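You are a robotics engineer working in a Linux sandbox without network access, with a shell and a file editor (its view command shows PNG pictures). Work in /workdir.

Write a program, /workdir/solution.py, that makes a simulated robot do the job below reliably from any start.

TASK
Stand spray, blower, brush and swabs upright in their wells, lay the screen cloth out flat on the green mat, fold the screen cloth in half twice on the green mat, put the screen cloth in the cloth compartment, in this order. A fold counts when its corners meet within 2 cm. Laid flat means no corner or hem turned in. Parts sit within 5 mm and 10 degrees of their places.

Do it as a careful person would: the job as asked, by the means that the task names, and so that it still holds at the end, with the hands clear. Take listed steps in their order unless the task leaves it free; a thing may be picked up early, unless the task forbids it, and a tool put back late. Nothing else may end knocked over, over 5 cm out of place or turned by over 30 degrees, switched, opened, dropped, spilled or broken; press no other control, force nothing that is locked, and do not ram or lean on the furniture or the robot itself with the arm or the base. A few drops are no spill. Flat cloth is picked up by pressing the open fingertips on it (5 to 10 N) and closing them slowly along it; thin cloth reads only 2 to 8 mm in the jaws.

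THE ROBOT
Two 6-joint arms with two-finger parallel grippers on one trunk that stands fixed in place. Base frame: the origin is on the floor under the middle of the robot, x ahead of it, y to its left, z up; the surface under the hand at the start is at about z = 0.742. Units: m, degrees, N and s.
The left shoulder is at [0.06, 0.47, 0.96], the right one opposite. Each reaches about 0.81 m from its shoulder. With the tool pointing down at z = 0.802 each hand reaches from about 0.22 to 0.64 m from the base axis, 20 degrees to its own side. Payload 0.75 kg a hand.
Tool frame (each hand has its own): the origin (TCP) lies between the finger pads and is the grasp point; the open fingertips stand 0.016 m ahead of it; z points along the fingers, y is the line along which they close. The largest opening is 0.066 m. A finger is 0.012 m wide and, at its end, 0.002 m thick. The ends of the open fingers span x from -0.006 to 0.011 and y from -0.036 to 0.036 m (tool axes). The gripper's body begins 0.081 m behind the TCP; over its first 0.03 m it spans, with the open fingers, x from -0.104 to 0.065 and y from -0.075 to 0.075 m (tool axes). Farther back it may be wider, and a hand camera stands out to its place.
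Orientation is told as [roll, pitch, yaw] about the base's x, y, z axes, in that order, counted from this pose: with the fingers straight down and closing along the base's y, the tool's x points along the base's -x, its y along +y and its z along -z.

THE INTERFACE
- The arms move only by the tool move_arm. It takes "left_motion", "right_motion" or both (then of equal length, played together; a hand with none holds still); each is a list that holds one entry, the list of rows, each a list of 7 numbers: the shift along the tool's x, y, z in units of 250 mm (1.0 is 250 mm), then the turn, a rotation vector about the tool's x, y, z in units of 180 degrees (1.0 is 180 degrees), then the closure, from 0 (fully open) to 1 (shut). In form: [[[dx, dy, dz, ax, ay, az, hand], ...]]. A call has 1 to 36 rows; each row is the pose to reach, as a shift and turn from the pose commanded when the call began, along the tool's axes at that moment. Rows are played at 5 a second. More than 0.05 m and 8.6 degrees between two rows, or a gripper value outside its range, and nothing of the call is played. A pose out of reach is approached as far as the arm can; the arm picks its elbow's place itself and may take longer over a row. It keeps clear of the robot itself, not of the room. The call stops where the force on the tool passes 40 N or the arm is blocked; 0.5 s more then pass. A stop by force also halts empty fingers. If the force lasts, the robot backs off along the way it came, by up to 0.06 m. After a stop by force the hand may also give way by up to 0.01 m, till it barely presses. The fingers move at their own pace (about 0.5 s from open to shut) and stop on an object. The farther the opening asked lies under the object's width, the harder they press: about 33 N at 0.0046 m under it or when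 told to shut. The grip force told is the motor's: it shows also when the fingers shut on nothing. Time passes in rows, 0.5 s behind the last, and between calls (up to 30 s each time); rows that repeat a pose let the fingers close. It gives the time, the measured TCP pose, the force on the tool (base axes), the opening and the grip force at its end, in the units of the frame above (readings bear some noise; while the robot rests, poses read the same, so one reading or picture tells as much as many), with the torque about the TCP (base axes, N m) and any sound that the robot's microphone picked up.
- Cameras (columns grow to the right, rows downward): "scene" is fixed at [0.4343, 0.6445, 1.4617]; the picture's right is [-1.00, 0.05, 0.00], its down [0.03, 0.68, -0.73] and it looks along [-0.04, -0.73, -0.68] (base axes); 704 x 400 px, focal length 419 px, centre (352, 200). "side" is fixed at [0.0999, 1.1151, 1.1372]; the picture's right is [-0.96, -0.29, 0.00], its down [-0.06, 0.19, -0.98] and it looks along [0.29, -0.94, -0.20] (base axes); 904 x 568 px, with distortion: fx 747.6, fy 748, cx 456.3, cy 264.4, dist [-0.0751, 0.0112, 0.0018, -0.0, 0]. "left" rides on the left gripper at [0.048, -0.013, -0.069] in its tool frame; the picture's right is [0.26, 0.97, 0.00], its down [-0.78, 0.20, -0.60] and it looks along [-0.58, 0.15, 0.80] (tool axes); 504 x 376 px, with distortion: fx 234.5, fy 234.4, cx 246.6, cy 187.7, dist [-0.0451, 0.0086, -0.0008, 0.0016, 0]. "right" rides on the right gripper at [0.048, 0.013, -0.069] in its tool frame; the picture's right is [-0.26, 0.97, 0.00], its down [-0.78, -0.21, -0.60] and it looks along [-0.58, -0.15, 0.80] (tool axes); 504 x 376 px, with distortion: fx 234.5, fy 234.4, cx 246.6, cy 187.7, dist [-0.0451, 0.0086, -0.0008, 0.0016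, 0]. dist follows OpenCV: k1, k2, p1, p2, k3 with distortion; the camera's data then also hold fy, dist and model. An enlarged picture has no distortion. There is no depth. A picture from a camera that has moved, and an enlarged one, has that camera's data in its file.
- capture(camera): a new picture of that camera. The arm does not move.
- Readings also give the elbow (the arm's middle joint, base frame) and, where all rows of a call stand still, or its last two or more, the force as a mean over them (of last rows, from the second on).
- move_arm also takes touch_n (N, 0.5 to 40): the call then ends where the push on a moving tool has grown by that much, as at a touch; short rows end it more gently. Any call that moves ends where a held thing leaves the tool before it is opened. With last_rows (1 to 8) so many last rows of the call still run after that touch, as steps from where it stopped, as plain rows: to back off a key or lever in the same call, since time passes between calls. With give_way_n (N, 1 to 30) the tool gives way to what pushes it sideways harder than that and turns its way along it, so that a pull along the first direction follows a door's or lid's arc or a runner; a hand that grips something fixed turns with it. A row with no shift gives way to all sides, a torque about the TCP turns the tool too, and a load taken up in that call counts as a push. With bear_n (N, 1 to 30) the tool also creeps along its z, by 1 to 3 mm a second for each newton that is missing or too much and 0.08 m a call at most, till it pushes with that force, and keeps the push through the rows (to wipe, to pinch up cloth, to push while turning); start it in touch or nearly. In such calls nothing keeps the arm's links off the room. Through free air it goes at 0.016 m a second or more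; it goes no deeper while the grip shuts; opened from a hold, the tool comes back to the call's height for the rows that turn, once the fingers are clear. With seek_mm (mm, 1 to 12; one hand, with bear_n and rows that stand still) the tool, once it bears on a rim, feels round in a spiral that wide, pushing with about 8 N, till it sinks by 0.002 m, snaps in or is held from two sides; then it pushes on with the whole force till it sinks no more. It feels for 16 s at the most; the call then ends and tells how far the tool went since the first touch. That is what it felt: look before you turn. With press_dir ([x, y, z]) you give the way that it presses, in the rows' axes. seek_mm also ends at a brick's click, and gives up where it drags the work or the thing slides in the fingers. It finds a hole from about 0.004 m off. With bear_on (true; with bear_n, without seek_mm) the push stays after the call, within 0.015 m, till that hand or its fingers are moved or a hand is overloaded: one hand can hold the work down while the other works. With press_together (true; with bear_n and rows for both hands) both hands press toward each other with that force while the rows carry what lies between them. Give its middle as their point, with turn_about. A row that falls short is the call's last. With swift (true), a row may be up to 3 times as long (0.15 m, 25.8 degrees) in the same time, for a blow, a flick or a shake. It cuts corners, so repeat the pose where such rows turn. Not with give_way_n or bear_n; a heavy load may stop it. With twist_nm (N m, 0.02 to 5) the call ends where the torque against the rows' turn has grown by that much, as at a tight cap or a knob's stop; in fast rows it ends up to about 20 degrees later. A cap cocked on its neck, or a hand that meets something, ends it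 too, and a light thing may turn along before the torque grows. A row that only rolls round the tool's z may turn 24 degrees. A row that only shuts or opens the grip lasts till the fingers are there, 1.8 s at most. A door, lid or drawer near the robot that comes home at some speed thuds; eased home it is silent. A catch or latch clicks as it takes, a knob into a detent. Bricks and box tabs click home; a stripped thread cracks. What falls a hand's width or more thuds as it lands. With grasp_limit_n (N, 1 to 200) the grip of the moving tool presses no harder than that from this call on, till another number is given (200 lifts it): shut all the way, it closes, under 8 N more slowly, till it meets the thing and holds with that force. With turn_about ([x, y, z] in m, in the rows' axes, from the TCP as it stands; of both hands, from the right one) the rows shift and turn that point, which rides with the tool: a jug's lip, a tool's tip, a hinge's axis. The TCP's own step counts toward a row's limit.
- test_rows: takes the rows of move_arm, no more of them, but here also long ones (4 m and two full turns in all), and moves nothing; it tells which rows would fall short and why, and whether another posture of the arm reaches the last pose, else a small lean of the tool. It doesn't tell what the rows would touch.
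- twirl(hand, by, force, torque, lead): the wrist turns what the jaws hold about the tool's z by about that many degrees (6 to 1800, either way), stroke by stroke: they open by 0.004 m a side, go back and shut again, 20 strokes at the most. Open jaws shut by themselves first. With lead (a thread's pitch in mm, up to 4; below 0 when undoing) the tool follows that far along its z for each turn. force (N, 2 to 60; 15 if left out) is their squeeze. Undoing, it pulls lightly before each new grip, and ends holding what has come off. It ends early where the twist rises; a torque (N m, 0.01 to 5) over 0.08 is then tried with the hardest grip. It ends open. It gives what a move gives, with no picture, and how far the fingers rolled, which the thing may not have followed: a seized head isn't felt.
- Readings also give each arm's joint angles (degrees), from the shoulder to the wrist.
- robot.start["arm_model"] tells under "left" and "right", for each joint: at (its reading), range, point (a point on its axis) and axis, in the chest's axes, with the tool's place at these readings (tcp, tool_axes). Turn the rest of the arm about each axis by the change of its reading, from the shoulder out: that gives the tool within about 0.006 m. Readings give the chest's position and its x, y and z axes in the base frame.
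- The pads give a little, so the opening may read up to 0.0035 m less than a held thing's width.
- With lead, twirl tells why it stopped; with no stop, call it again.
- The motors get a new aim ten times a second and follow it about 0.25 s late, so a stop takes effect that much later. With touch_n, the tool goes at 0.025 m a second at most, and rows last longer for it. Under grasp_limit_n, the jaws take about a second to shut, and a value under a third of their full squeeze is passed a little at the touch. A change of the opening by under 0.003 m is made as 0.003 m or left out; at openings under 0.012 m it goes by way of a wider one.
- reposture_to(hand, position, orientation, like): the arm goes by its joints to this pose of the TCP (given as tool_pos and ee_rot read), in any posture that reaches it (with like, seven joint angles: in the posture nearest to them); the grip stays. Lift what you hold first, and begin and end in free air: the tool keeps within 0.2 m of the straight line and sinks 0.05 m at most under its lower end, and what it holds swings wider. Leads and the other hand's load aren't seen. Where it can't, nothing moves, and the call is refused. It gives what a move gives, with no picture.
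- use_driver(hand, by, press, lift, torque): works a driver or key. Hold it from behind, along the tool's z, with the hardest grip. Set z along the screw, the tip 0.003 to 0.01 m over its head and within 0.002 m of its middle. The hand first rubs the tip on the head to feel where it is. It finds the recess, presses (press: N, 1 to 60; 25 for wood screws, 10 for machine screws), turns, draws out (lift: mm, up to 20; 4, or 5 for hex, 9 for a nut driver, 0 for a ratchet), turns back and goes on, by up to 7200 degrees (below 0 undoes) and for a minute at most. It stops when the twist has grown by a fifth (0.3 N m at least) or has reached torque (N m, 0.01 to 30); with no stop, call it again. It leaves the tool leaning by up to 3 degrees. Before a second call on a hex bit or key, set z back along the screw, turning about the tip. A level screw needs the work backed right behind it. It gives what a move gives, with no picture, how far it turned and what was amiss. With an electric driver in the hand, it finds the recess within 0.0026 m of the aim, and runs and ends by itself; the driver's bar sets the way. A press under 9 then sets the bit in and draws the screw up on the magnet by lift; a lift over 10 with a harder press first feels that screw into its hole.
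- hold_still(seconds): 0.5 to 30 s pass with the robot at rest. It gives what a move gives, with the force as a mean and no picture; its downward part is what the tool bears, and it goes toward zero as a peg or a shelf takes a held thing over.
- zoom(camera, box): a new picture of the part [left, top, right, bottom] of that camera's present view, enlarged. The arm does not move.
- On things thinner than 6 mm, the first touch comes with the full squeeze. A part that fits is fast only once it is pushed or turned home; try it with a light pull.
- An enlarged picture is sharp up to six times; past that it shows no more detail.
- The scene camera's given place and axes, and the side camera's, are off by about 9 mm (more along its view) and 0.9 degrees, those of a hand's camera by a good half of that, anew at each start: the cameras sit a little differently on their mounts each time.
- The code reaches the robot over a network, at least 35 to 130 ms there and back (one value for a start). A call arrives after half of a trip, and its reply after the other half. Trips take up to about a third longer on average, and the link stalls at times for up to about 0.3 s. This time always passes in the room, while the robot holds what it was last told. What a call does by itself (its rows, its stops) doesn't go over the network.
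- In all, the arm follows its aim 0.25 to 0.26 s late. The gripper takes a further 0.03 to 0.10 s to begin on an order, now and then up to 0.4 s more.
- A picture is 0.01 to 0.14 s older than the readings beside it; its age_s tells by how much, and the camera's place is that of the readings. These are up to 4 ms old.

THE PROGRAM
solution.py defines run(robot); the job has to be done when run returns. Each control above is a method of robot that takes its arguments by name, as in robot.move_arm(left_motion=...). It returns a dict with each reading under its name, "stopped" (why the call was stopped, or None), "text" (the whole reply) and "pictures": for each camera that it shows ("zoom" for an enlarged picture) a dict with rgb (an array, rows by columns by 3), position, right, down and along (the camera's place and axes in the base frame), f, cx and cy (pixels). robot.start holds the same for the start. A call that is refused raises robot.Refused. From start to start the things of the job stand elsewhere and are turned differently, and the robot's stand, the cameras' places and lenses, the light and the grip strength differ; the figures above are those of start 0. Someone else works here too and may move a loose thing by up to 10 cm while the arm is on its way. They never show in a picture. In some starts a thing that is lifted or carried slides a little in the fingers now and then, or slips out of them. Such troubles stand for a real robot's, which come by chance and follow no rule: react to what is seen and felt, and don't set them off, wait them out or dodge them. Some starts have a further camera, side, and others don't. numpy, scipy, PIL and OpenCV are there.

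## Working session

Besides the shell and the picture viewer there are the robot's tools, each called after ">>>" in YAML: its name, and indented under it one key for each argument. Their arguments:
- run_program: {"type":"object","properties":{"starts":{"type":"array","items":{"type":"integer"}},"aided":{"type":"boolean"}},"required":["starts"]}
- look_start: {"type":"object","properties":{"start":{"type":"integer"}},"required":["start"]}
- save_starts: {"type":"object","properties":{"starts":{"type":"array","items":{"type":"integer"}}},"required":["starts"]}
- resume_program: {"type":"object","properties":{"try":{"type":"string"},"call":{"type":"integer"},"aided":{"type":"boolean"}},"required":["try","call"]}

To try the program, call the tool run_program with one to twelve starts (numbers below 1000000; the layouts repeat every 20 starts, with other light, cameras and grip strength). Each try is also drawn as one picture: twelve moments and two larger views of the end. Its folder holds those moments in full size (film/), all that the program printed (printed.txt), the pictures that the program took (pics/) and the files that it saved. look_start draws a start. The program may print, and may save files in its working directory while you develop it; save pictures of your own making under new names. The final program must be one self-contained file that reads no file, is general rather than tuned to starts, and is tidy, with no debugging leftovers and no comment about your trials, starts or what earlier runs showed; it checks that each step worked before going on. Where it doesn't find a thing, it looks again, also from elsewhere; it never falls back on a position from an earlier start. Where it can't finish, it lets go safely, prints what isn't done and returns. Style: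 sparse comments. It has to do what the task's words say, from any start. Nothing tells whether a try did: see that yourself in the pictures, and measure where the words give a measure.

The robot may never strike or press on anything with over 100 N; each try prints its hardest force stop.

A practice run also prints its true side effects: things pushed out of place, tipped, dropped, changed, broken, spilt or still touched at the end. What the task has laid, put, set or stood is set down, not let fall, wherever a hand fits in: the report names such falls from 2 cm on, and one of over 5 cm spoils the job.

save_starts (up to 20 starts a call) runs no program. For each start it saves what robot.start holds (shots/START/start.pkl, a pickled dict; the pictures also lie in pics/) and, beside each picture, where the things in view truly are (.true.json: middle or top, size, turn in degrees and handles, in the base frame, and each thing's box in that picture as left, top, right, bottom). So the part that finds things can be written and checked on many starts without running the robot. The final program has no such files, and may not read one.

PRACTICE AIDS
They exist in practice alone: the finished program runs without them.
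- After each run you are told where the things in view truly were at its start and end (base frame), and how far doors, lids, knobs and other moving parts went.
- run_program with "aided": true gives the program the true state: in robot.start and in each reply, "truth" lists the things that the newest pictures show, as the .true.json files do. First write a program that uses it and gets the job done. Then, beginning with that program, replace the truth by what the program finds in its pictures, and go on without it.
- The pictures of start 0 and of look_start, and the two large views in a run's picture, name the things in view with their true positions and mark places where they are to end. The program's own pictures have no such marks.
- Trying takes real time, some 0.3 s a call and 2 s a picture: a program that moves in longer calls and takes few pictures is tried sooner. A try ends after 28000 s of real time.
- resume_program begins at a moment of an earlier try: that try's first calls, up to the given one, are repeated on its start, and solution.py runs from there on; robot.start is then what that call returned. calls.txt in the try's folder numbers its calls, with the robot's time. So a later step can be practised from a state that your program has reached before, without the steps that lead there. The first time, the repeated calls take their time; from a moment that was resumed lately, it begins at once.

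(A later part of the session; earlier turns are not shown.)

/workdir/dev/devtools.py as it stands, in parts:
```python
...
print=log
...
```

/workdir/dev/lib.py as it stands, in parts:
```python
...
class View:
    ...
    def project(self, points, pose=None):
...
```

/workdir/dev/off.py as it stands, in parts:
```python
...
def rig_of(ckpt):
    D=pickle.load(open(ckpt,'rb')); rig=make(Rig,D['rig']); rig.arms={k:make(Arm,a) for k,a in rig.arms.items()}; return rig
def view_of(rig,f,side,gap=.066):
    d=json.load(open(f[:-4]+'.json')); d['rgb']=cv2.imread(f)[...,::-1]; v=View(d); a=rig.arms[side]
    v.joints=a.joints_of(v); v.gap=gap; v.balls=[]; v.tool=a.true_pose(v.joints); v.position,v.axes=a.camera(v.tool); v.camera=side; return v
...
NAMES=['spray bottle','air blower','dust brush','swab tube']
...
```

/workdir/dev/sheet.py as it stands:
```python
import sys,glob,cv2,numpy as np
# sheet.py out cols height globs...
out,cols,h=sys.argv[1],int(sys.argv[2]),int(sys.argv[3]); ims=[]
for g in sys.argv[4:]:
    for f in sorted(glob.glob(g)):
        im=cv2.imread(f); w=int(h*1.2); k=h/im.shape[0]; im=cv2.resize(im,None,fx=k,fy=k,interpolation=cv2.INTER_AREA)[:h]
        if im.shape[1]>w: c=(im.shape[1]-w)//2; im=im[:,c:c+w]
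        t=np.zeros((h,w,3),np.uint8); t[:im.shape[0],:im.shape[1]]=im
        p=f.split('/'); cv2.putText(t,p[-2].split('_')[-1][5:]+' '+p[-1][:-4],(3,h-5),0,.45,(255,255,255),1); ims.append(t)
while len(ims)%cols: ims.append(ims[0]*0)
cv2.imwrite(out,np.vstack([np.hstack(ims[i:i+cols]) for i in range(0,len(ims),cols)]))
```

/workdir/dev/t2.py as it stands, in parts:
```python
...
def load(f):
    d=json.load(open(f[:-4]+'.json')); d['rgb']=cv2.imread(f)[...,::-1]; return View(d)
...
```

```bash
cd /workdir && cat dev/devtools.py dev/xlib.py dev/build.py dev/x16.py dev/off.py dev/t13.py
```

```text
import pickle, time, os, traceback
np.set_printoptions(linewidth=200, suppress=True, precision=3)
class Spy:
    """dev wrapper: counts calls, keeps truth"""
    def __init__(s, robot, n0=0):
        s._r = robot; s.start = robot.start; s.Refused = robot.Refused; s.n = n0; s.truth = {}; s.time = 0
        s._note(robot.start)
    def _note(s, r):
        for t in r.get('truth') or []: s.truth[t['name']] = t
        s.time = r.get('time_s', s.time)
    def __getattr__(s, name):
        if name.startswith('_'): raise AttributeError(name)
        f = getattr(s._r, name)
        def g(**k):
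            s.n += 1
            r = f(**k); s._note(r)
            if r.get('stopped'): log('   [%d] %s stopped: %s' % (s.n, name, r['stopped']))
            odd = [l for l in r['text'].split('\n') if not l.startswith(('left_', 'right_', 'left joints', 'right joints', 'chest', 'time', 'taken', 'stopped')) and 'times;' not in l and 'so far' not in l and 'truth' not in l]
            if odd and name != 'test_rows': log('   [%d] %s note: %s' % (s.n, name, ' | '.join(odd)[:300]))
            return r
        return g
def checkpoint(name, rig, **things):
    spy = rig.robot; rig.robot = None
    pickle.dump(dict(rig=rig.__dict__ | dict(arms={k: a.__dict__ for k, a in rig.arms.items()}), n=spy.n, start=spy.start,
                     things={k: (type(v).__name__, v.__dict__) for k, v in things.items()}), open(name + '.ckpt', 'wb'))
    rig.robot = spy
    log('CHECKPOINT', name, 'call', spy.n, 'time', spy.time)
def restore(path, robot):
    D = pickle.load(open(path, 'rb'))
    def make(cls, d):
        o = object.__new__(cls); o.__dict__.update(d); return o
    rig = make(Rig, D['rig']); rig.arms = {k: make(Arm, a) for k, a in rig.arms.items()}
    rig.robot = Spy(robot, D['n']); rig.robot.start = D['start']
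    return rig, {k: make(globals()[c], d) for k, (c, d) in D['things'].items()}
def save(name, rgb): cv2.imwrite(name, np.ascontiguousarray(rgb[..., ::-1]))

import builtins
T0=time.time()
def log(*a):
    with open('log.txt','a') as f: builtins.print(*a,file=f)
print=log
NOTE=[0]
TN=dict(spray='spray bottle',blower='air blower',brush='dust brush',swabs='swab tube')
def note_item(tag,rig,item,place=None,view=None,rating=None,case=None,well=None):
    t=rig.robot.truth.get(TN[item.name],{}); foot,axis=place or (item.foot,item.axis)
    if view is not None:
        im=cv2.resize(np.ascontiguousarray(view.rgb),None,fx=2,fy=2,interpolation=cv2.INTER_CUBIC)
        pts=foot+item.edges(foot,axis,view)[0]@upright_to(axis).T
        if case is not None:
            loc,_=case.rims([item],False); pts=np.r_[pts,np.c_[case.point(loc[:,:2]),np.full(len(loc),case.z)]]
        for q in view.project(pts)*2+.5: cv2.circle(im,tuple(np.int32(q.clip(-1e4,1e4)*16).tolist()),12,(255,255,0),-1,cv2.LINE_AA,4)
        save(tag+'_'+item.name+'.png',im)
    log(tag,item.name,'c',rig.robot.n,'t',rig.robot.time,'w',round(time.time()-T0),'foot',(foot*1000).round(1),'axis',axis[:2].round(3),'r',None if rating is None else np.round(rating,2),
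        '' if well is None else 'off well %s'%((foot-well)*1000).round(1),'true',t.get('centre'),t.get('tilt'),'gap',[a.gap for a in rig.arms.values()])
def note(name,rig,sheet=None,pts=None,**k):
    """dev: picture and truth of this moment"""
    NOTE[0]+=1; tag='n%02d_%s'%(NOTE[0],name)
    if 'item' in k: return note_item(tag,rig,**k)
    if sheet is None:
        if pts is None: pts=np.array([[x,y,z] for x in (.25,.62) for y in (-.3,.12) for z in (.74,1.05 if name=='hung' else .8)])
        save(tag+'.png',rig.look_at('scene',pts,1.0).rgb)
    t=rig.robot.truth.get('screen cloth',{})
    if sheet is not None:
        g=Raster((.2,-.57),(.7,.35),.001); c=sheet.centre
        g=Raster(c-[.22,.26],c+[.22,.26],.001)
        pts=np.dstack([g.xy,np.full(g.shape,CLOTH_Z)])
        im=g.warp(sheet.views[-1],sheet.views[-1].rgb,CLOTH_Z)*.6
        for v in sheet.views[-2::-1]:
            m=v.shows(pts[::4,::4]); m=cv2.resize(m.astype(np.uint8),g.shape[::-1])>0; im[m]=g.warp(v,v.rgb,CLOTH_Z)[m]
        im=np.ascontiguousarray(im.clip(0,255).astype(np.uint8)); P=lambda p:tuple(int(round(a)) for a in g.cells(p))
        cv2.polylines(im,[g.cells(sheet.outline).round().astype(np.int32)],True,(255,255,255),1)
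        for v in sheet.vertices:
            cv2.circle(im,P(v.point),4,(0,255,255),1); cv2.putText(im,'%.1f'%v.flaw,P(v.point+v.inward*.03),0,.5,(0,0,255),2)
        for k,q in enumerate(t.get('own_corners',[])): cv2.circle(im,P(q),3,(255,0,0),-1)
        cv2.putText(im,tag,(3,15),0,.5,(255,255,255),1)
        save(tag+'.png',im); pickle.dump(([v.__dict__ for v in sheet.views],t),open(tag+'.pkl','wb'))
    log(tag,'c',rig.robot.n,'t',rig.robot.time,'w',round(time.time()-T0),t.get('own_corners'),t.get('lies_open'),[a.gap for a in rig.arms.values()],
        '' if sheet is None else ('area %.3f'%(sheet.area/CLOTH**2),sheet.box.size.round(3).tolist()))
def which_start():
    return int(os.getcwd().split('start')[-1].split('_')[0])
def adopt(robot, ckpt, n0=0):
    """resume anywhere: calibration from a checkpoint, state from robot.start"""
    rig, things = restore(ckpt, robot); rig.robot.n = n0
    rig.take(robot.start)
    for a in rig.arms.values():
        a.wanted = a.joints.copy(); a.goal = a.pose; a.aim = a.forward(a.servo_aim(a.joints, 0))[:2]; a.aim_known = False
        a.closure = 1.0 if a.gap < .012 else float(np.clip(1 - a.gap / JAW, 0, 1))
    return rig, things
def closeup(rig, name, p, side, dist=.17, r=.05):
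    rig.lift(side); rig.move(speed=.22, closures={side: 0.0}, **{side: rig.vantage(side, np.array(p, float), dist)})
    save(name + '.png', rig.look_at(side, np.array(p) + r * np.array(list(itertools.product((-1, 1), (-1, 1), (0,)))), 1.0).rgb)
def true_corners(rig): return np.array(rig.robot.truth['screen cloth']['own_corners'])
def any_level(arm,xy,closing,z=CLOTH_Z):
    ps=[p for p in (arm.level(at(xy,z),closing+90),arm.level(at(xy,z),closing-90)) if p]
    return min(ps,key=lambda p:abs(wrap(arm.yaw(p)-arm.outward(p[0])))+2*lean_of(p)) if ps else None
def touch(rig,side,pose,opening,force):
    rig.lift(side)
    rig.move(speed=.22,closures={side:1-opening/JAW},**{side:[rig.arms[side].above(pose,.1),raised(pose,.03)]}); rig.settle(side,within=.002)
    rig.move(speed=.08,relax=False,**{side:raised(pose,.002)})
    if force: rig.press(side,force)
def slide(rig,side,shift,force,speed=.05):
    a=rig.arms[side]; n=int(np.ceil(norm(shift)/speed*5)); g=a.goal; R=a.aim[1]
    r=rig.follow({side:[(g[0]+at(shift,0)*k/n,g[1]) for k in range(1,n+1)]},relax=False,**(dict(bear_n=force,press_dir=(-R[2]).tolist()) if force else {}))
    a.aim=(at(a.aim[0],a.forward(a.joints)[0][2]),a.aim[1]) if force else a.aim; a.aim_known=False
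    log('slide',r,a.pose[0],a.goal[0],rig.reply[side+'_contact_force'])
def peek(rig,name,cam,p,r=.05):
    save(name+'.png',rig.look_at(cam,np.array(p)+r*np.array(list(itertools.product((-1,1),(-1,1),(0,.6)))),1.0).rgb); log(name,true_corners(rig).tolist(),[a.gap for a in rig.arms.values()],rig.robot.time)
def shut(rig,side,force=7,rows=6):
    for k in range(3):
        if not rig.press(side,force,0.0,rows=rows if k==0 else 2): break
    log('shut',side,rig.arms[side].gap)
def shake(rig,bases,vec,n=3):
    rig.follow({s:[(b[0]+np.array(vec)*k,b[1]) for k in (1,-1)*n+(0,0)] for s,b in bases.items()},swift=True)
def edge_spot(v,toward,inner,opening,s=.012):
    i=int(np.argmax(np.array(v.edges)@unit(toward))); n=v.normals[i]
    return v.point+n*(inner-opening/2)+v.edges[i]*s, bearing(n)
def pinch2(rig,poses,opening,force=7):
    rig.move(speed=0.22, closures=dict.fromkeys(poses, 1 - opening / JAW),
             **{side: [rig.arms[side].above(pose, 0.12), raised(pose, 0.03)] for side, pose in poses.items()})
    rig.settle(*poses, within=0.0015)
    rig.move(speed=0.08, relax=False, **{side: raised(pose, 0.002) for side, pose in poses.items()})
    for side in poses: rig.press(side, force, bear_on=True)
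    for side in poses: shut(rig,side,force)
def forces(rig,tag): log(tag,[(rig.reply[s+'_contact_force'],rig.arms[s].pose[0].round(3).tolist(),rig.arms[s].gap) for s in HANDS],rig.robot.time)
def variant():
    n=int(open('/workdir/tmp/variant').read()); open('/workdir/tmp/variant','w').write(str(n+1)); log('VARIANT',n); return n
def scoop(rig,side,way,shift,force,rows=8):
    a=rig.arms[side]; aim=a.aim; c0=a.closure
    plan=[(a.inverse(aim[0]+at(way,0)*shift*k/rows,aim[1],a.wanted),c0+(1-c0)*k/rows) for k in range(1,rows+1)]
    r=rig.send({side:plan},bear_n=force,press_dir=(-UP@aim[1]).tolist())
    if not r: a.aim=(at(a.aim[0],a.forward(a.joints)[0][2]),a.aim[1])
    a.goal,a.wanted,a.aim_known=a.pose,a.joints,False
    if r: rig.press(side,force,0.0,rows=2)
    log('scoop',r,a.gap,tip_of(a.pose))
def scoop_at(rig,side,edge,way,opening,out=.006,tilt=3,force=7,z=CLOTH_Z):
    a=rig.arms[side]; pose=any_level(a,edge+way*(opening/2-out),bearing(way),z); t=tip_of(pose)
    ax=rotation(-np.radians(tilt)*at(left_of(way),0))@pose[1]; pose=(t-TIP*ax[:,2],ax)
    touch(rig,side,pose,opening,force); scoop(rig,side,way,opening/2,force); return a.yaw(pose)
import sys,glob
parts=sorted(glob.glob('/workdir/src/[a-y]_*.py'))
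main=sys.argv[1] if len(sys.argv)>1 else '/workdir/src/z_run.py'
lib='\n\n'.join(open(p).read() for p in parts)
open('/workdir/dev/lib.py','w').write(lib+'\nlog=print\ndef note(*a,**k): pass\n')
if main!='lib':
    pre='' if main.endswith('z_run.py') else open('/workdir/dev/devtools.py').read()+'\n\n'+open('/workdir/dev/xlib.py').read()+'\n\n'
    open('/workdir/solution.py','w').write(lib+'\n\n'+pre+open(main).read())
def run(robot):
  try:
    rig=Rig(Spy(robot)); mat,_=calibrate(rig); checkpoint('cal',rig,mat=mat)
    P=Packer(rig,mat); P.find_case()
    for it in P.items: P.pack(it)
    rig.lift(*HANDS,height=TRAVEL_Z); rig.park(); checkpoint('items',rig,mat=mat,case=P.case)
  except Exception: log(traceback.format_exc())
import sys,pickle,json,glob,time; sys.path.insert(0,'/workdir/dev')
from lib import *
np.set_printoptions(linewidth=200, suppress=True, precision=4)
def make(cls,d):
    o=object.__new__(cls); o.__dict__.update(d); o.cache={}; return o
def rig_of(ckpt):
    D=pickle.load(open(ckpt,'rb')); rig=make(Rig,D['rig']); rig.arms={k:make(Arm,a) for k,a in rig.arms.items()}; return rig
def view_of(rig,f,side,gap=.066):
    d=json.load(open(f[:-4]+'.json')); d['rgb']=cv2.imread(f)[...,::-1]; v=View(d); a=rig.arms[side]
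    v.joints=a.joints_of(v); v.gap=gap; v.balls=[]; v.tool=a.true_pose(v.joints); v.position,v.axes=a.camera(v.tool); v.camera=side; return v
def overlay(it,foot,axis,v,size=300):
    px=v.project(it.surface(foot,axis)); lo,hi=px.min(0).clip(0),np.minimum(px.max(0),v.size); c=(lo+hi)/2; s=size/((hi-lo).max()*1.2)
    M=np.array([[s,0,size/2-s*c[0]],[0,s,size/2-s*c[1]]]); im=cv2.warpAffine(np.ascontiguousarray(v.rgb),M,(size,size),flags=cv2.INTER_CUBIC)
    loc,n=it.edges(foot,axis,v)
    for q in (v.project(foot+loc@upright_to(axis).T)-c)*s+size/2: cv2.circle(im,tuple(np.int32(q*16).tolist()),12,(255,255,0),-1,cv2.LINE_AA,4)
    return im
NAMES=['spray bottle','air blower','dust brush','swab tube']
def truth(n): return {t['name']:t for f in glob.glob('/workdir/shots/%d/pics/*.true.json'%n) for t in json.load(open(f))['things']}
from off import *
from t4 import fake
for n in range(20):
    T=truth(n); rig=fake(n); P=Packer(rig,Rectangle(T['green mat']['top'][:2],0,(.38,.4))); P.case=Case((.42,-.455),0)
    c=T['screen cloth']; hull=cv2.convexHull(np.float32([q[:2] for q in c['corners']+c['own_corners']]))
    pts=np.moveaxis(np.mgrid[0.22:0.7:0.012,-0.3:0.5:0.012],0,-1).reshape(-1,2); d=np.array([cv2.pointPolygonTest(hull,(float(x),float(y)),True) for x,y in pts])
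    P.heap=np.c_[pts,np.minimum(c['top_z']-.012,.765+d*1.5)][d>-.012]
    for it,nm in zip(P.items,NAMES): it.foot=at(T[nm]['centre'],.74)
    row=[]; t=time.time()
    for it in P.items:
        p=P.plan(it)
        row.append(None if p is None else '%s c%2.0f o%.0f l%2.0f s%4.0f h%3.0f (%.2f,%.2f)'%(p[1][0],p[0]*1000,(p[2]-2*it.radius)*1000,lean_of(p[3]),wrap(rig.arms[p[1]].yaw(p[3])-rig.arms[p[1]].outward(p[3][0])),(p[4][0][0][2]-p[3][0][2])*1000,*p[4][-1][0][:2]))
        it.foot=None
    print(n,*row,round(time.time()-t,1),sep=' | ')
```

View /workdir/start0/pics/000_scene.png

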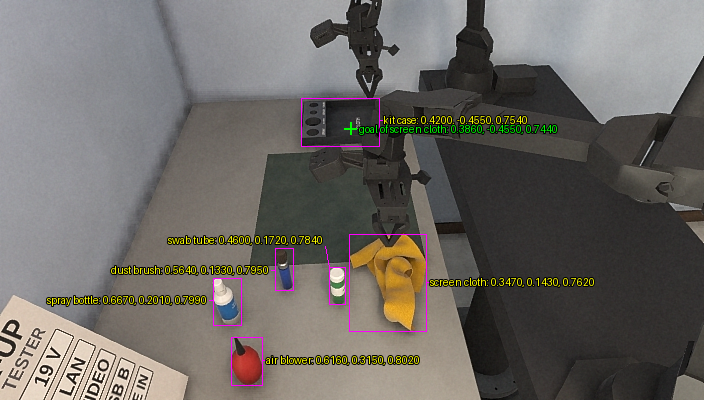

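```bash
cd /workdir && ls runs/035_start23/ | head -30; ls runs/035_start23/pics | tail -30; grep -n -A8 "plan spray" runs/035_start23/log.txt | head -40; python3 -c "
import json,glob
for f in glob.glob('shots/3/pics/*.true.json'):
    print(f,[(t['name'],t.get('centre'),t.get('top'),t.get('size')) for t in json.load(open(f))['things']])"
```

```text
cal.ckpt
calls.txt
film
film.png
log.txt
n01_hover_spray.png
n02_hover_spray.png
n03_hover_spray.png
n04_hover_spray.png
n05_hover_spray.png
n06_hover_spray.png
n07_hover_spray.png
n08_hover_spray.png
n09_hover_spray.png
n10_hover_spray.png
n11_hover_spray.png
n12_hover_spray.png
pics
printed.txt
solution.py
150_left.json
150_left.png
156_left.json
156_left.png
157_scene.json
157_scene.png
159_left.json
159_left.png
160_scene.json
160_scene.png
162_left.json
162_left.png
168_left.json
168_left.png
169_scene.json
169_scene.png
171_left.json
171_left.png
177_left.json
177_left.png
178_scene.json
178_scene.png
180_left.json
180_left.png
185_left.json
185_left.png
186_scene.json
186_scene.png
188_left.json
188_left.png
7:plan spray (np.float64(0.01784006534070065), 'left', np.float64(0.054000000000000006)) [0.59  0.404 0.805] 26.0 [array([0.59 , 0.404, 0.95 ]), array([ 0.421, -0.061,  0.953]), array([ 0.421, -0.061,  0.82 ])]
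8-n01_hover spray c 56 t 85.3 w 77 foot [589.3 404.4 740.1] axis [0. 0.] r 0.85  true [0.587, 0.405, 0.799] 0 gap [0.0659, 0.0659]
9-   [57] move_arm stopped: stopped in row 8 (left hand): the force on the tool passed its limit at 40 N (the readings are from after the stop); the commanded pose is now the measured one
10-LOST spray ['  File "solution.py", line 1401, in bring', '    shift = self.take(item, side, grip, opening)', '  File "solution.py", line 1352, in take', '    raise Lost']
11-find spray [(0.65, array([0.59 , 0.404, 0.739]), array([0., 0., 1.])), (0.65, array([0.59 , 0.404, 0.739]), array([0., 0., 1.]))]
12-find blower [(0.95, array([0.559, 0.248, 0.738]), array([0., 0., 1.])), (0.95, array([0.559, 0.248, 0.738]), array([0., 0., 1.]))]
13-find brush [(0.9, array([0.548, 0.135, 0.741]), array([0., 0., 1.])), (0.9, array([0.548, 0.135, 0.741]), array([0., 0., 1.]))]
14-find swabs [(0.82, array([0.596, 0.327, 0.74 ]), array([0., 0., 1.])), (0.82, array([0.596, 0.327, 0.74 ]), array([0., 0., 1.]))]
15:plan spray (np.float64(0.018002986595628087), 'left', np.float64(0.054000000000000006)) [0.59  0.404 0.805] 25.999999999999993 [array([0.59 , 0.404, 0.95 ]), array([ 0.421, -0.061,  0.953]), array([ 0.421, -0.061,  0.82 ])]
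16-n02_hover spray c 64 t 97.2 w 88 foot [589.4 404.6 740.2] axis [0. 0.] r 0.85  true [0.587, 0.405, 0.799] 0 gap [0.0659, 0.0659]
17-   [65] move_arm stopped: stopped in row 7 (left hand): the force on the tool passed its limit at 40 N (the readings are from after the stop); the commanded pose is now the measured one
18-LOST spray ['  File "solution.py", line 1401, in bring', '    shift = self.take(item, side, grip, opening)', '  File "solution.py", line 1352, in take', '    raise Lost']
19-find spray [(0.65, array([0.59 , 0.404, 0.739]), array([0., 0., 1.])), (0.65, array([0.59 , 0.404, 0.739]), array([0., 0., 1.]))]
20-find blower [(0.95, array([0.559, 0.248, 0.738]), array([0., 0., 1.])), (0.95, array([0.559, 0.248, 0.738]), array([0., 0., 1.]))]
21-find brush [(0.9, array([0.547, 0.135, 0.742]), array([0., 0., 1.])), (0.9, array([0.547, 0.135, 0.742]), array([0., 0., 1.]))]
22-find swabs [(0.81, array([0.597, 0.327, 0.74 ]), array([0., 0., 1.])), (0.81, array([0.596, 0.327, 0.74 ]), array([0., 0., 1.]))]
23:plan spray (np.float64(0.01793728574975978), 'left', np.float64(0.054000000000000006)) [0.59  0.404 0.805] 25.999999999999996 [array([0.59 , 0.404, 0.95 ]), array([ 0.421, -0.061,  0.953]), array([ 0.421, -0.061,  0.82 ])]
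24-n03_hover spray c 72 t 108.9 w 98 foot [589.  404.3 740.1] axis [0. 0.] r 0.84  true [0.587, 0.405, 0.799] 0 gap [0.0659, 0.0659]
25-   [73] move_arm stopped: stopped in row 7 (left hand): the force on the tool passed its limit at 40 N (the readings are from after the stop); the commanded pose is now the measured one
26-LOST spray ['  File "solution.py", line 1401, in bring', '    shift = self.take(item, side, grip, opening)', '  File "solution.py", line 1352, in take', '    raise Lost']
27-find spray [(0.66, array([0.59 , 0.404, 0.739]), array([0., 0., 1.])), (0.66, array([0.59 , 0.404, 0.739]), array([0., 0., 1.]))]
28-find blower [(0.96, array([0.559, 0.248, 0.738]), array([0., 0., 1.])), (0.96, array([0.559, 0.248, 0.738]), array([0., 0., 1.]))]
29-find brush [(0.89, array([0.548, 0.135, 0.742]), array([0., 0., 1.])), (0.9, array([0.548, 0.134, 0.742]), array([0., 0., 1.]))]
30-find swabs [(0.82, array([0.596, 0.327, 0.74 ]), array([0., 0., 1.])), (0.82, array([0.597, 0.327, 0.74 ]), array([0., 0., 1.]))]
31:plan spray (np.float64(0.01787362660537124), 'left', np.float64(0.054000000000000006)) [0.59  0.404 0.805] 26.0 [array([0.59 , 0.404, 0.95 ]), array([ 0.421, -0.061,  0.953]), array([ 0.421, -0.061,  0.82 ])]
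32-n04_hover spray c 80 t 120.8 w 108 foot [589.1 404.5 739.9] axis [0. 0.] r 0.85  true [0.587, 0.405, 0.799] 0 gap [0.0659, 0.0659]
33-   [81] move_arm stopped: stopped in row 7 (left hand): the force on the tool passed its limit at 40 N (the readings are from after the stop); the commanded pose is now the measured one
34-LOST spray ['  File "solution.py", line 1401, in bring', '    shift = self.take(item, side, grip, opening)', '  File "solution.py", line 1352, in take', '    raise Lost']
35-find spray [(0.66, array([0.59 , 0.404, 0.739]), array([0., 0., 1.])), (0.66, array([0.59 , 0.404, 0.739]), array([0., 0., 1.]))]
36-find blower [(0.95, array([0.559, 0.248, 0.738]), array([0., 0., 1.])), (0.95, array([0.559, 0.248, 0.738]), array([0., 0., 1.]))]
37-find brush [(0.9, array([0.548, 0.134, 0.741]), array([0., 0., 1.])), (0.9, array([0.548, 0.135, 0.741]), array([0., 0., 1.]))]
38-find swabs [(0.81, array([0.597, 0.327, 0.74 ]), array([0., 0., 1.])), (0.81, array([0.597, 0.327, 0.74 ]), array([0., 0., 1.]))]
39:plan spray (np.float64(0.018136763337667488), 'left', np.float64(0.054000000000000006)) [0.59  0.404 0.805] 25.999999999999996 [array([0.59 , 0.404, 0.95 ]), array([ 0.421, -0.061,  0.953]), array([ 0.421, -0.061,  0.82 ])]
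40-n05_hover spray c 88 t 132.5 w 118 foot [589.3 404.4 740.2] axis [0. 0.] r 0.85  true [0.587, 0.405, 0.799] 0 gap [0.0659, 0.0659]
41-   [89] move_arm stopped: stopped in row 7 (left hand): the force on the tool passed its limit at 40 N (the readings are from after the stop); the commanded pose is now the measured one
42-LOST spray ['  File "solution.py", line 1401, in bring', '    shift = self.take(item, side, grip, opening)', '  File "solution.py", line 1352, in take', '    raise Lost']
43-find spray [(0.65, array([0.59 , 0.404, 0.739]), array([0., 0., 1.])), (0.65, array([0.59 , 0.404, 0.739]), array([0., 0., 1.]))]
44-find blower [(0.95, array([0.559, 0.248, 0.738]), array([0., 0., 1.])), (0.95, array([0.559, 0.248, 0.738]), array([0., 0., 1.]))]
45-find brush [(0.9, array([0.547, 0.135, 0.742]), array([0., 0., 1.])), (0.9, array([0.548, 0.135, 0.742]), array([0., 0., 1.]))]
46-find swabs [(0.81, array([0.596, 0.327, 0.74 ]), array([0., 0., 1.])), (0.81, array([0.596, 0.327, 0.74 ]), array([0., 0., 1.]))]
shots/3/pics/000_side.true.json [('spray bottle', [0.587, 0.405, 0.799], None, [0.034, 0.034, 0.118]), ('air blower', [0.556, 0.249, 0.802], None, [0.046, 0.046, 0.125]), ('dust brush', [0.546, 0.136, 0.795], None, [0.023, 0.023, 0.111]), ('swab tube', [0.594, 0.329, 0.784], None, [0.028, 0.028, 0.088]), ('screen cloth', [0.371, 0.138, 0.762], None, None), ('green mat', None, [0.46, -0.12, 0.742], [0.396, 0.376]), ('cloth compartment', None, [0.386, -0.455, 0.744], [0.196, 0.194]), ('network lead', [0.376, 0.45, 0.743], None, None), ('network plug', [0.512, 0.421, 0.747], None, [0.016, 0.014, 0.051]), ('kit case', [0.42, -0.455, 0.754], None, [0.204, 0.27, 0.028]), ('network plug', [0.512, 0.479, 0.747], None, [0.016, 0.014, 0.051])]
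shots/3/pics/000_scene.true.json [('spray bottle', [0.587, 0.405, 0.799], None, [0.034, 0.034, 0.118]), ('air blower', [0.556, 0.249, 0.802], None, [0.046, 0.046, 0.125]), ('dust brush', [0.546, 0.136, 0.795], None, [0.023, 0.023, 0.111]), ('swab tube', [0.594, 0.329, 0.784], None, [0.028, 0.028, 0.088]), ('screen cloth', [0.371, 0.138, 0.762], None, None), ('green mat', None, [0.46, -0.12, 0.742], [0.396, 0.376]), ('cloth compartment', None, [0.386, -0.455, 0.744], [0.196, 0.194]), ('network lead', [0.376, 0.45, 0.743], None, None), ('network plug', [0.512, 0.421, 0.747], None, [0.016, 0.014, 0.051]), ('kit case', [0.42, -0.455, 0.754], None, [0.204, 0.27, 0.028]), ('network plug', [0.512, 0.479, 0.747], None, [0.016, 0.014, 0.051])]
shots/3/pics/000_right.true.json [('spray bottle', [0.587, 0.405, 0.799], None, [0.034, 0.034, 0.118]), ('air blower', [0.556, 0.249, 0.802], None, [0.046, 0.046, 0.125]), ('dust brush', [0.546, 0.136, 0.795], None, [0.023, 0.023, 0.111]), ('swab tube', [0.594, 0.329, 0.784], None, [0.028, 0.028, 0.088]), ('screen cloth', [0.371, 0.138, 0.762], None, None), ('green mat', None, [0.46, -0.12, 0.742], [0.396, 0.376]), ('cloth compartment', None, [0.386, -0.455, 0.744], [0.196, 0.194]), ('network lead', [0.376, 0.45, 0.743], None, None), ('network plug', [0.512, 0.421, 0.747], None, [0.016, 0.014, 0.051]), ('kit case', [0.42, -0.455, 0.754], None, [0.204, 0.27, 0.028]), ('network plug', [0.512, 0.479, 0.747], None, [0.016, 0.014, 0.051])]
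shots/3/pics/000_left.true.json [('spray bottle', [0.587, 0.405, 0.799], None, [0.034, 0.034, 0.118]), ('air blower', [0.556, 0.249, 0.802], None, [0.046, 0.046, 0.125]), ('dust brush', [0.546, 0.136, 0.795], None, [0.023, 0.023, 0.111]), ('swab tube', [0.594, 0.329, 0.784], None, [0.028, 0.028, 0.088]), ('screen cloth', [0.371, 0.138, 0.762], None, None), ('green mat', None, [0.46, -0.12, 0.742], [0.396, 0.376]), ('cloth compartment', None, [0.386, -0.455, 0.744], [0.196, 0.194]), ('network lead', [0.376, 0.45, 0.743], None, None), ('network plug', [0.512, 0.421, 0.747], None, [0.016, 0.014, 0.051]), ('kit case', [0.42, -0.455, 0.754], None, [0.204, 0.27, 0.028]), ('network plug', [0.512, 0.479, 0.747], None, [0.016, 0.014, 0.051])]
```

```bash
cd /workdir && python3 dev/sheet.py tmp/m1.png 2 400 runs/035_start23/pics/185_left.png runs/035_start23/pics/186_scene.png runs/035_start23/pics/188_left.png shots/3/pics/000_side.png
```

```text
(no output)
```

View /workdir/tmp/m1.png

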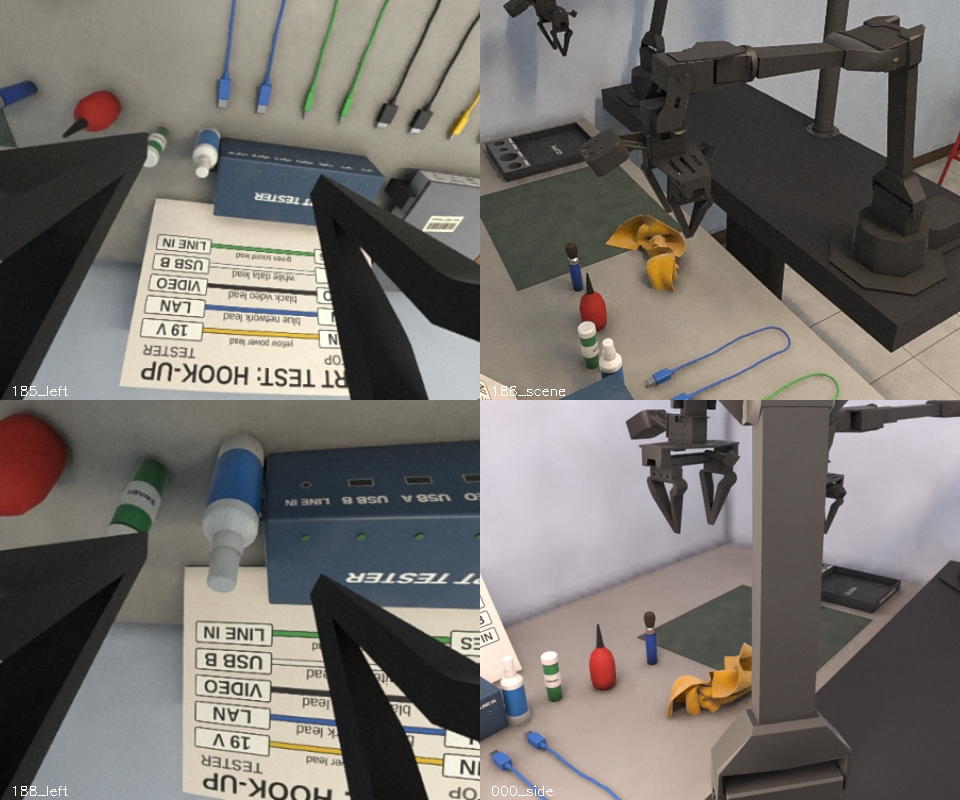

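```bash
cd /workdir && cat > dev/t16.py <<'EOF'
from off import *
for n in range(20):
    T=[t for f in glob.glob('/workdir/shots/%d/pics/*.true.json'%n) for t in json.load(open(f))['things']]
    d={}
    for t in T: d.setdefault(t['name'],t)
    print(n,{k[:12]:(v.get('centre') or v.get('top'))[:2] for k,v in d.items() if k in ('green mat','network plug') or 'test' in k or 'lap' in k}, [d[k]['centre'][:2] for k in NAMES if d[k]['centre'][1]>.3])
rig=rig_of('/workdir/runs/035_start23/cal.ckpt')
ims=[]
for f in ('185','188'):
    v=view_of(rig,'/workdir/runs/035_start23/pics/%s_left.png'%f,'left'); im=cv2.resize(np.ascontiguousarray(v.rgb),None,fx=1.5,fy=1.5)
    for h in (.07,):
      P=np.array([[x,y,z] for x in (.59,.69) for y in (.428,.68) for z in (.74,.74+h)])
      for a,b in itertools.combinations(P,2):
        if (a!=b).sum()==1:
            q=(v.project(np.linspace(a,b,12))*1.5).astype(np.int32); cv2.polylines(im,[q],False,(255,255,0),1)
    ims.append(im)
cv2.imwrite('/workdir/tmp/m1.png',np.hstack(ims)[...,::-1])
EOF
cd dev && python3 t16.py
```

```text
0 {'green mat': [0.46, -0.12], 'network plug': [0.512, 0.421]} [[0.616, 0.315]]
1 {'green mat': [0.46, -0.17], 'network plug': [0.512, 0.429]} [[0.466, 0.31]]
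2 {'green mat': [0.46, -0.12], 'network plug': [0.512, 0.479]} [[0.622, 0.301]]
3 {'green mat': [0.46, -0.12], 'network plug': [0.512, 0.421]} [[0.587, 0.405], [0.594, 0.329]]
4 {'green mat': [0.46, -0.12], 'network plug': [0.512, 0.421]} [[0.646, 0.371]]
5 {'green mat': [0.46, -0.12], 'network plug': [0.512, 0.421]} [[0.385, 0.338]]
6 {'green mat': [0.46, -0.12], 'network plug': [0.512, 0.421]} []
7 {'green mat': [0.46, -0.12], 'network plug': [0.512, 0.479]} [[0.421, 0.344]]
8 {'green mat': [0.46, -0.12], 'network plug': [0.512, 0.479]} [[0.437, 0.358]]
9 {'green mat': [0.46, -0.12], 'network plug': [0.512, 0.479]} [[0.465, 0.302]]
10 {'green mat': [0.46, -0.12], 'network plug': [0.512, 0.421]} []
11 {'green mat': [0.46, -0.12], 'network plug': [0.512, 0.479]} []
12 {'green mat': [0.46, -0.12], 'network plug': [0.512, 0.421]} [[0.41, 0.357]]
13 {'green mat': [0.46, -0.12], 'network plug': [0.512, 0.479]} [[0.575, 0.367], [0.357, 0.33]]
14 {'green mat': [0.46, -0.12]} [[0.469, 0.325]]
15 {'green mat': [0.46, -0.12], 'network plug': [0.512, 0.421]} [[0.629, 0.347], [0.541, 0.343]]
16 {'green mat': [0.46, -0.12], 'network plug': [0.512, 0.479]} []
17 {'green mat': [0.46, -0.12], 'network plug': [0.512, 0.479]} [[0.588, 0.377]]
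18 {'green mat': [0.46, -0.12], 'network plug': [0.512, 0.479]} [[0.496, 0.313]]
19 {'green mat': [0.46, -0.12], 'network plug': [0.512, 0.479]} [[0.66, 0.358]]
```

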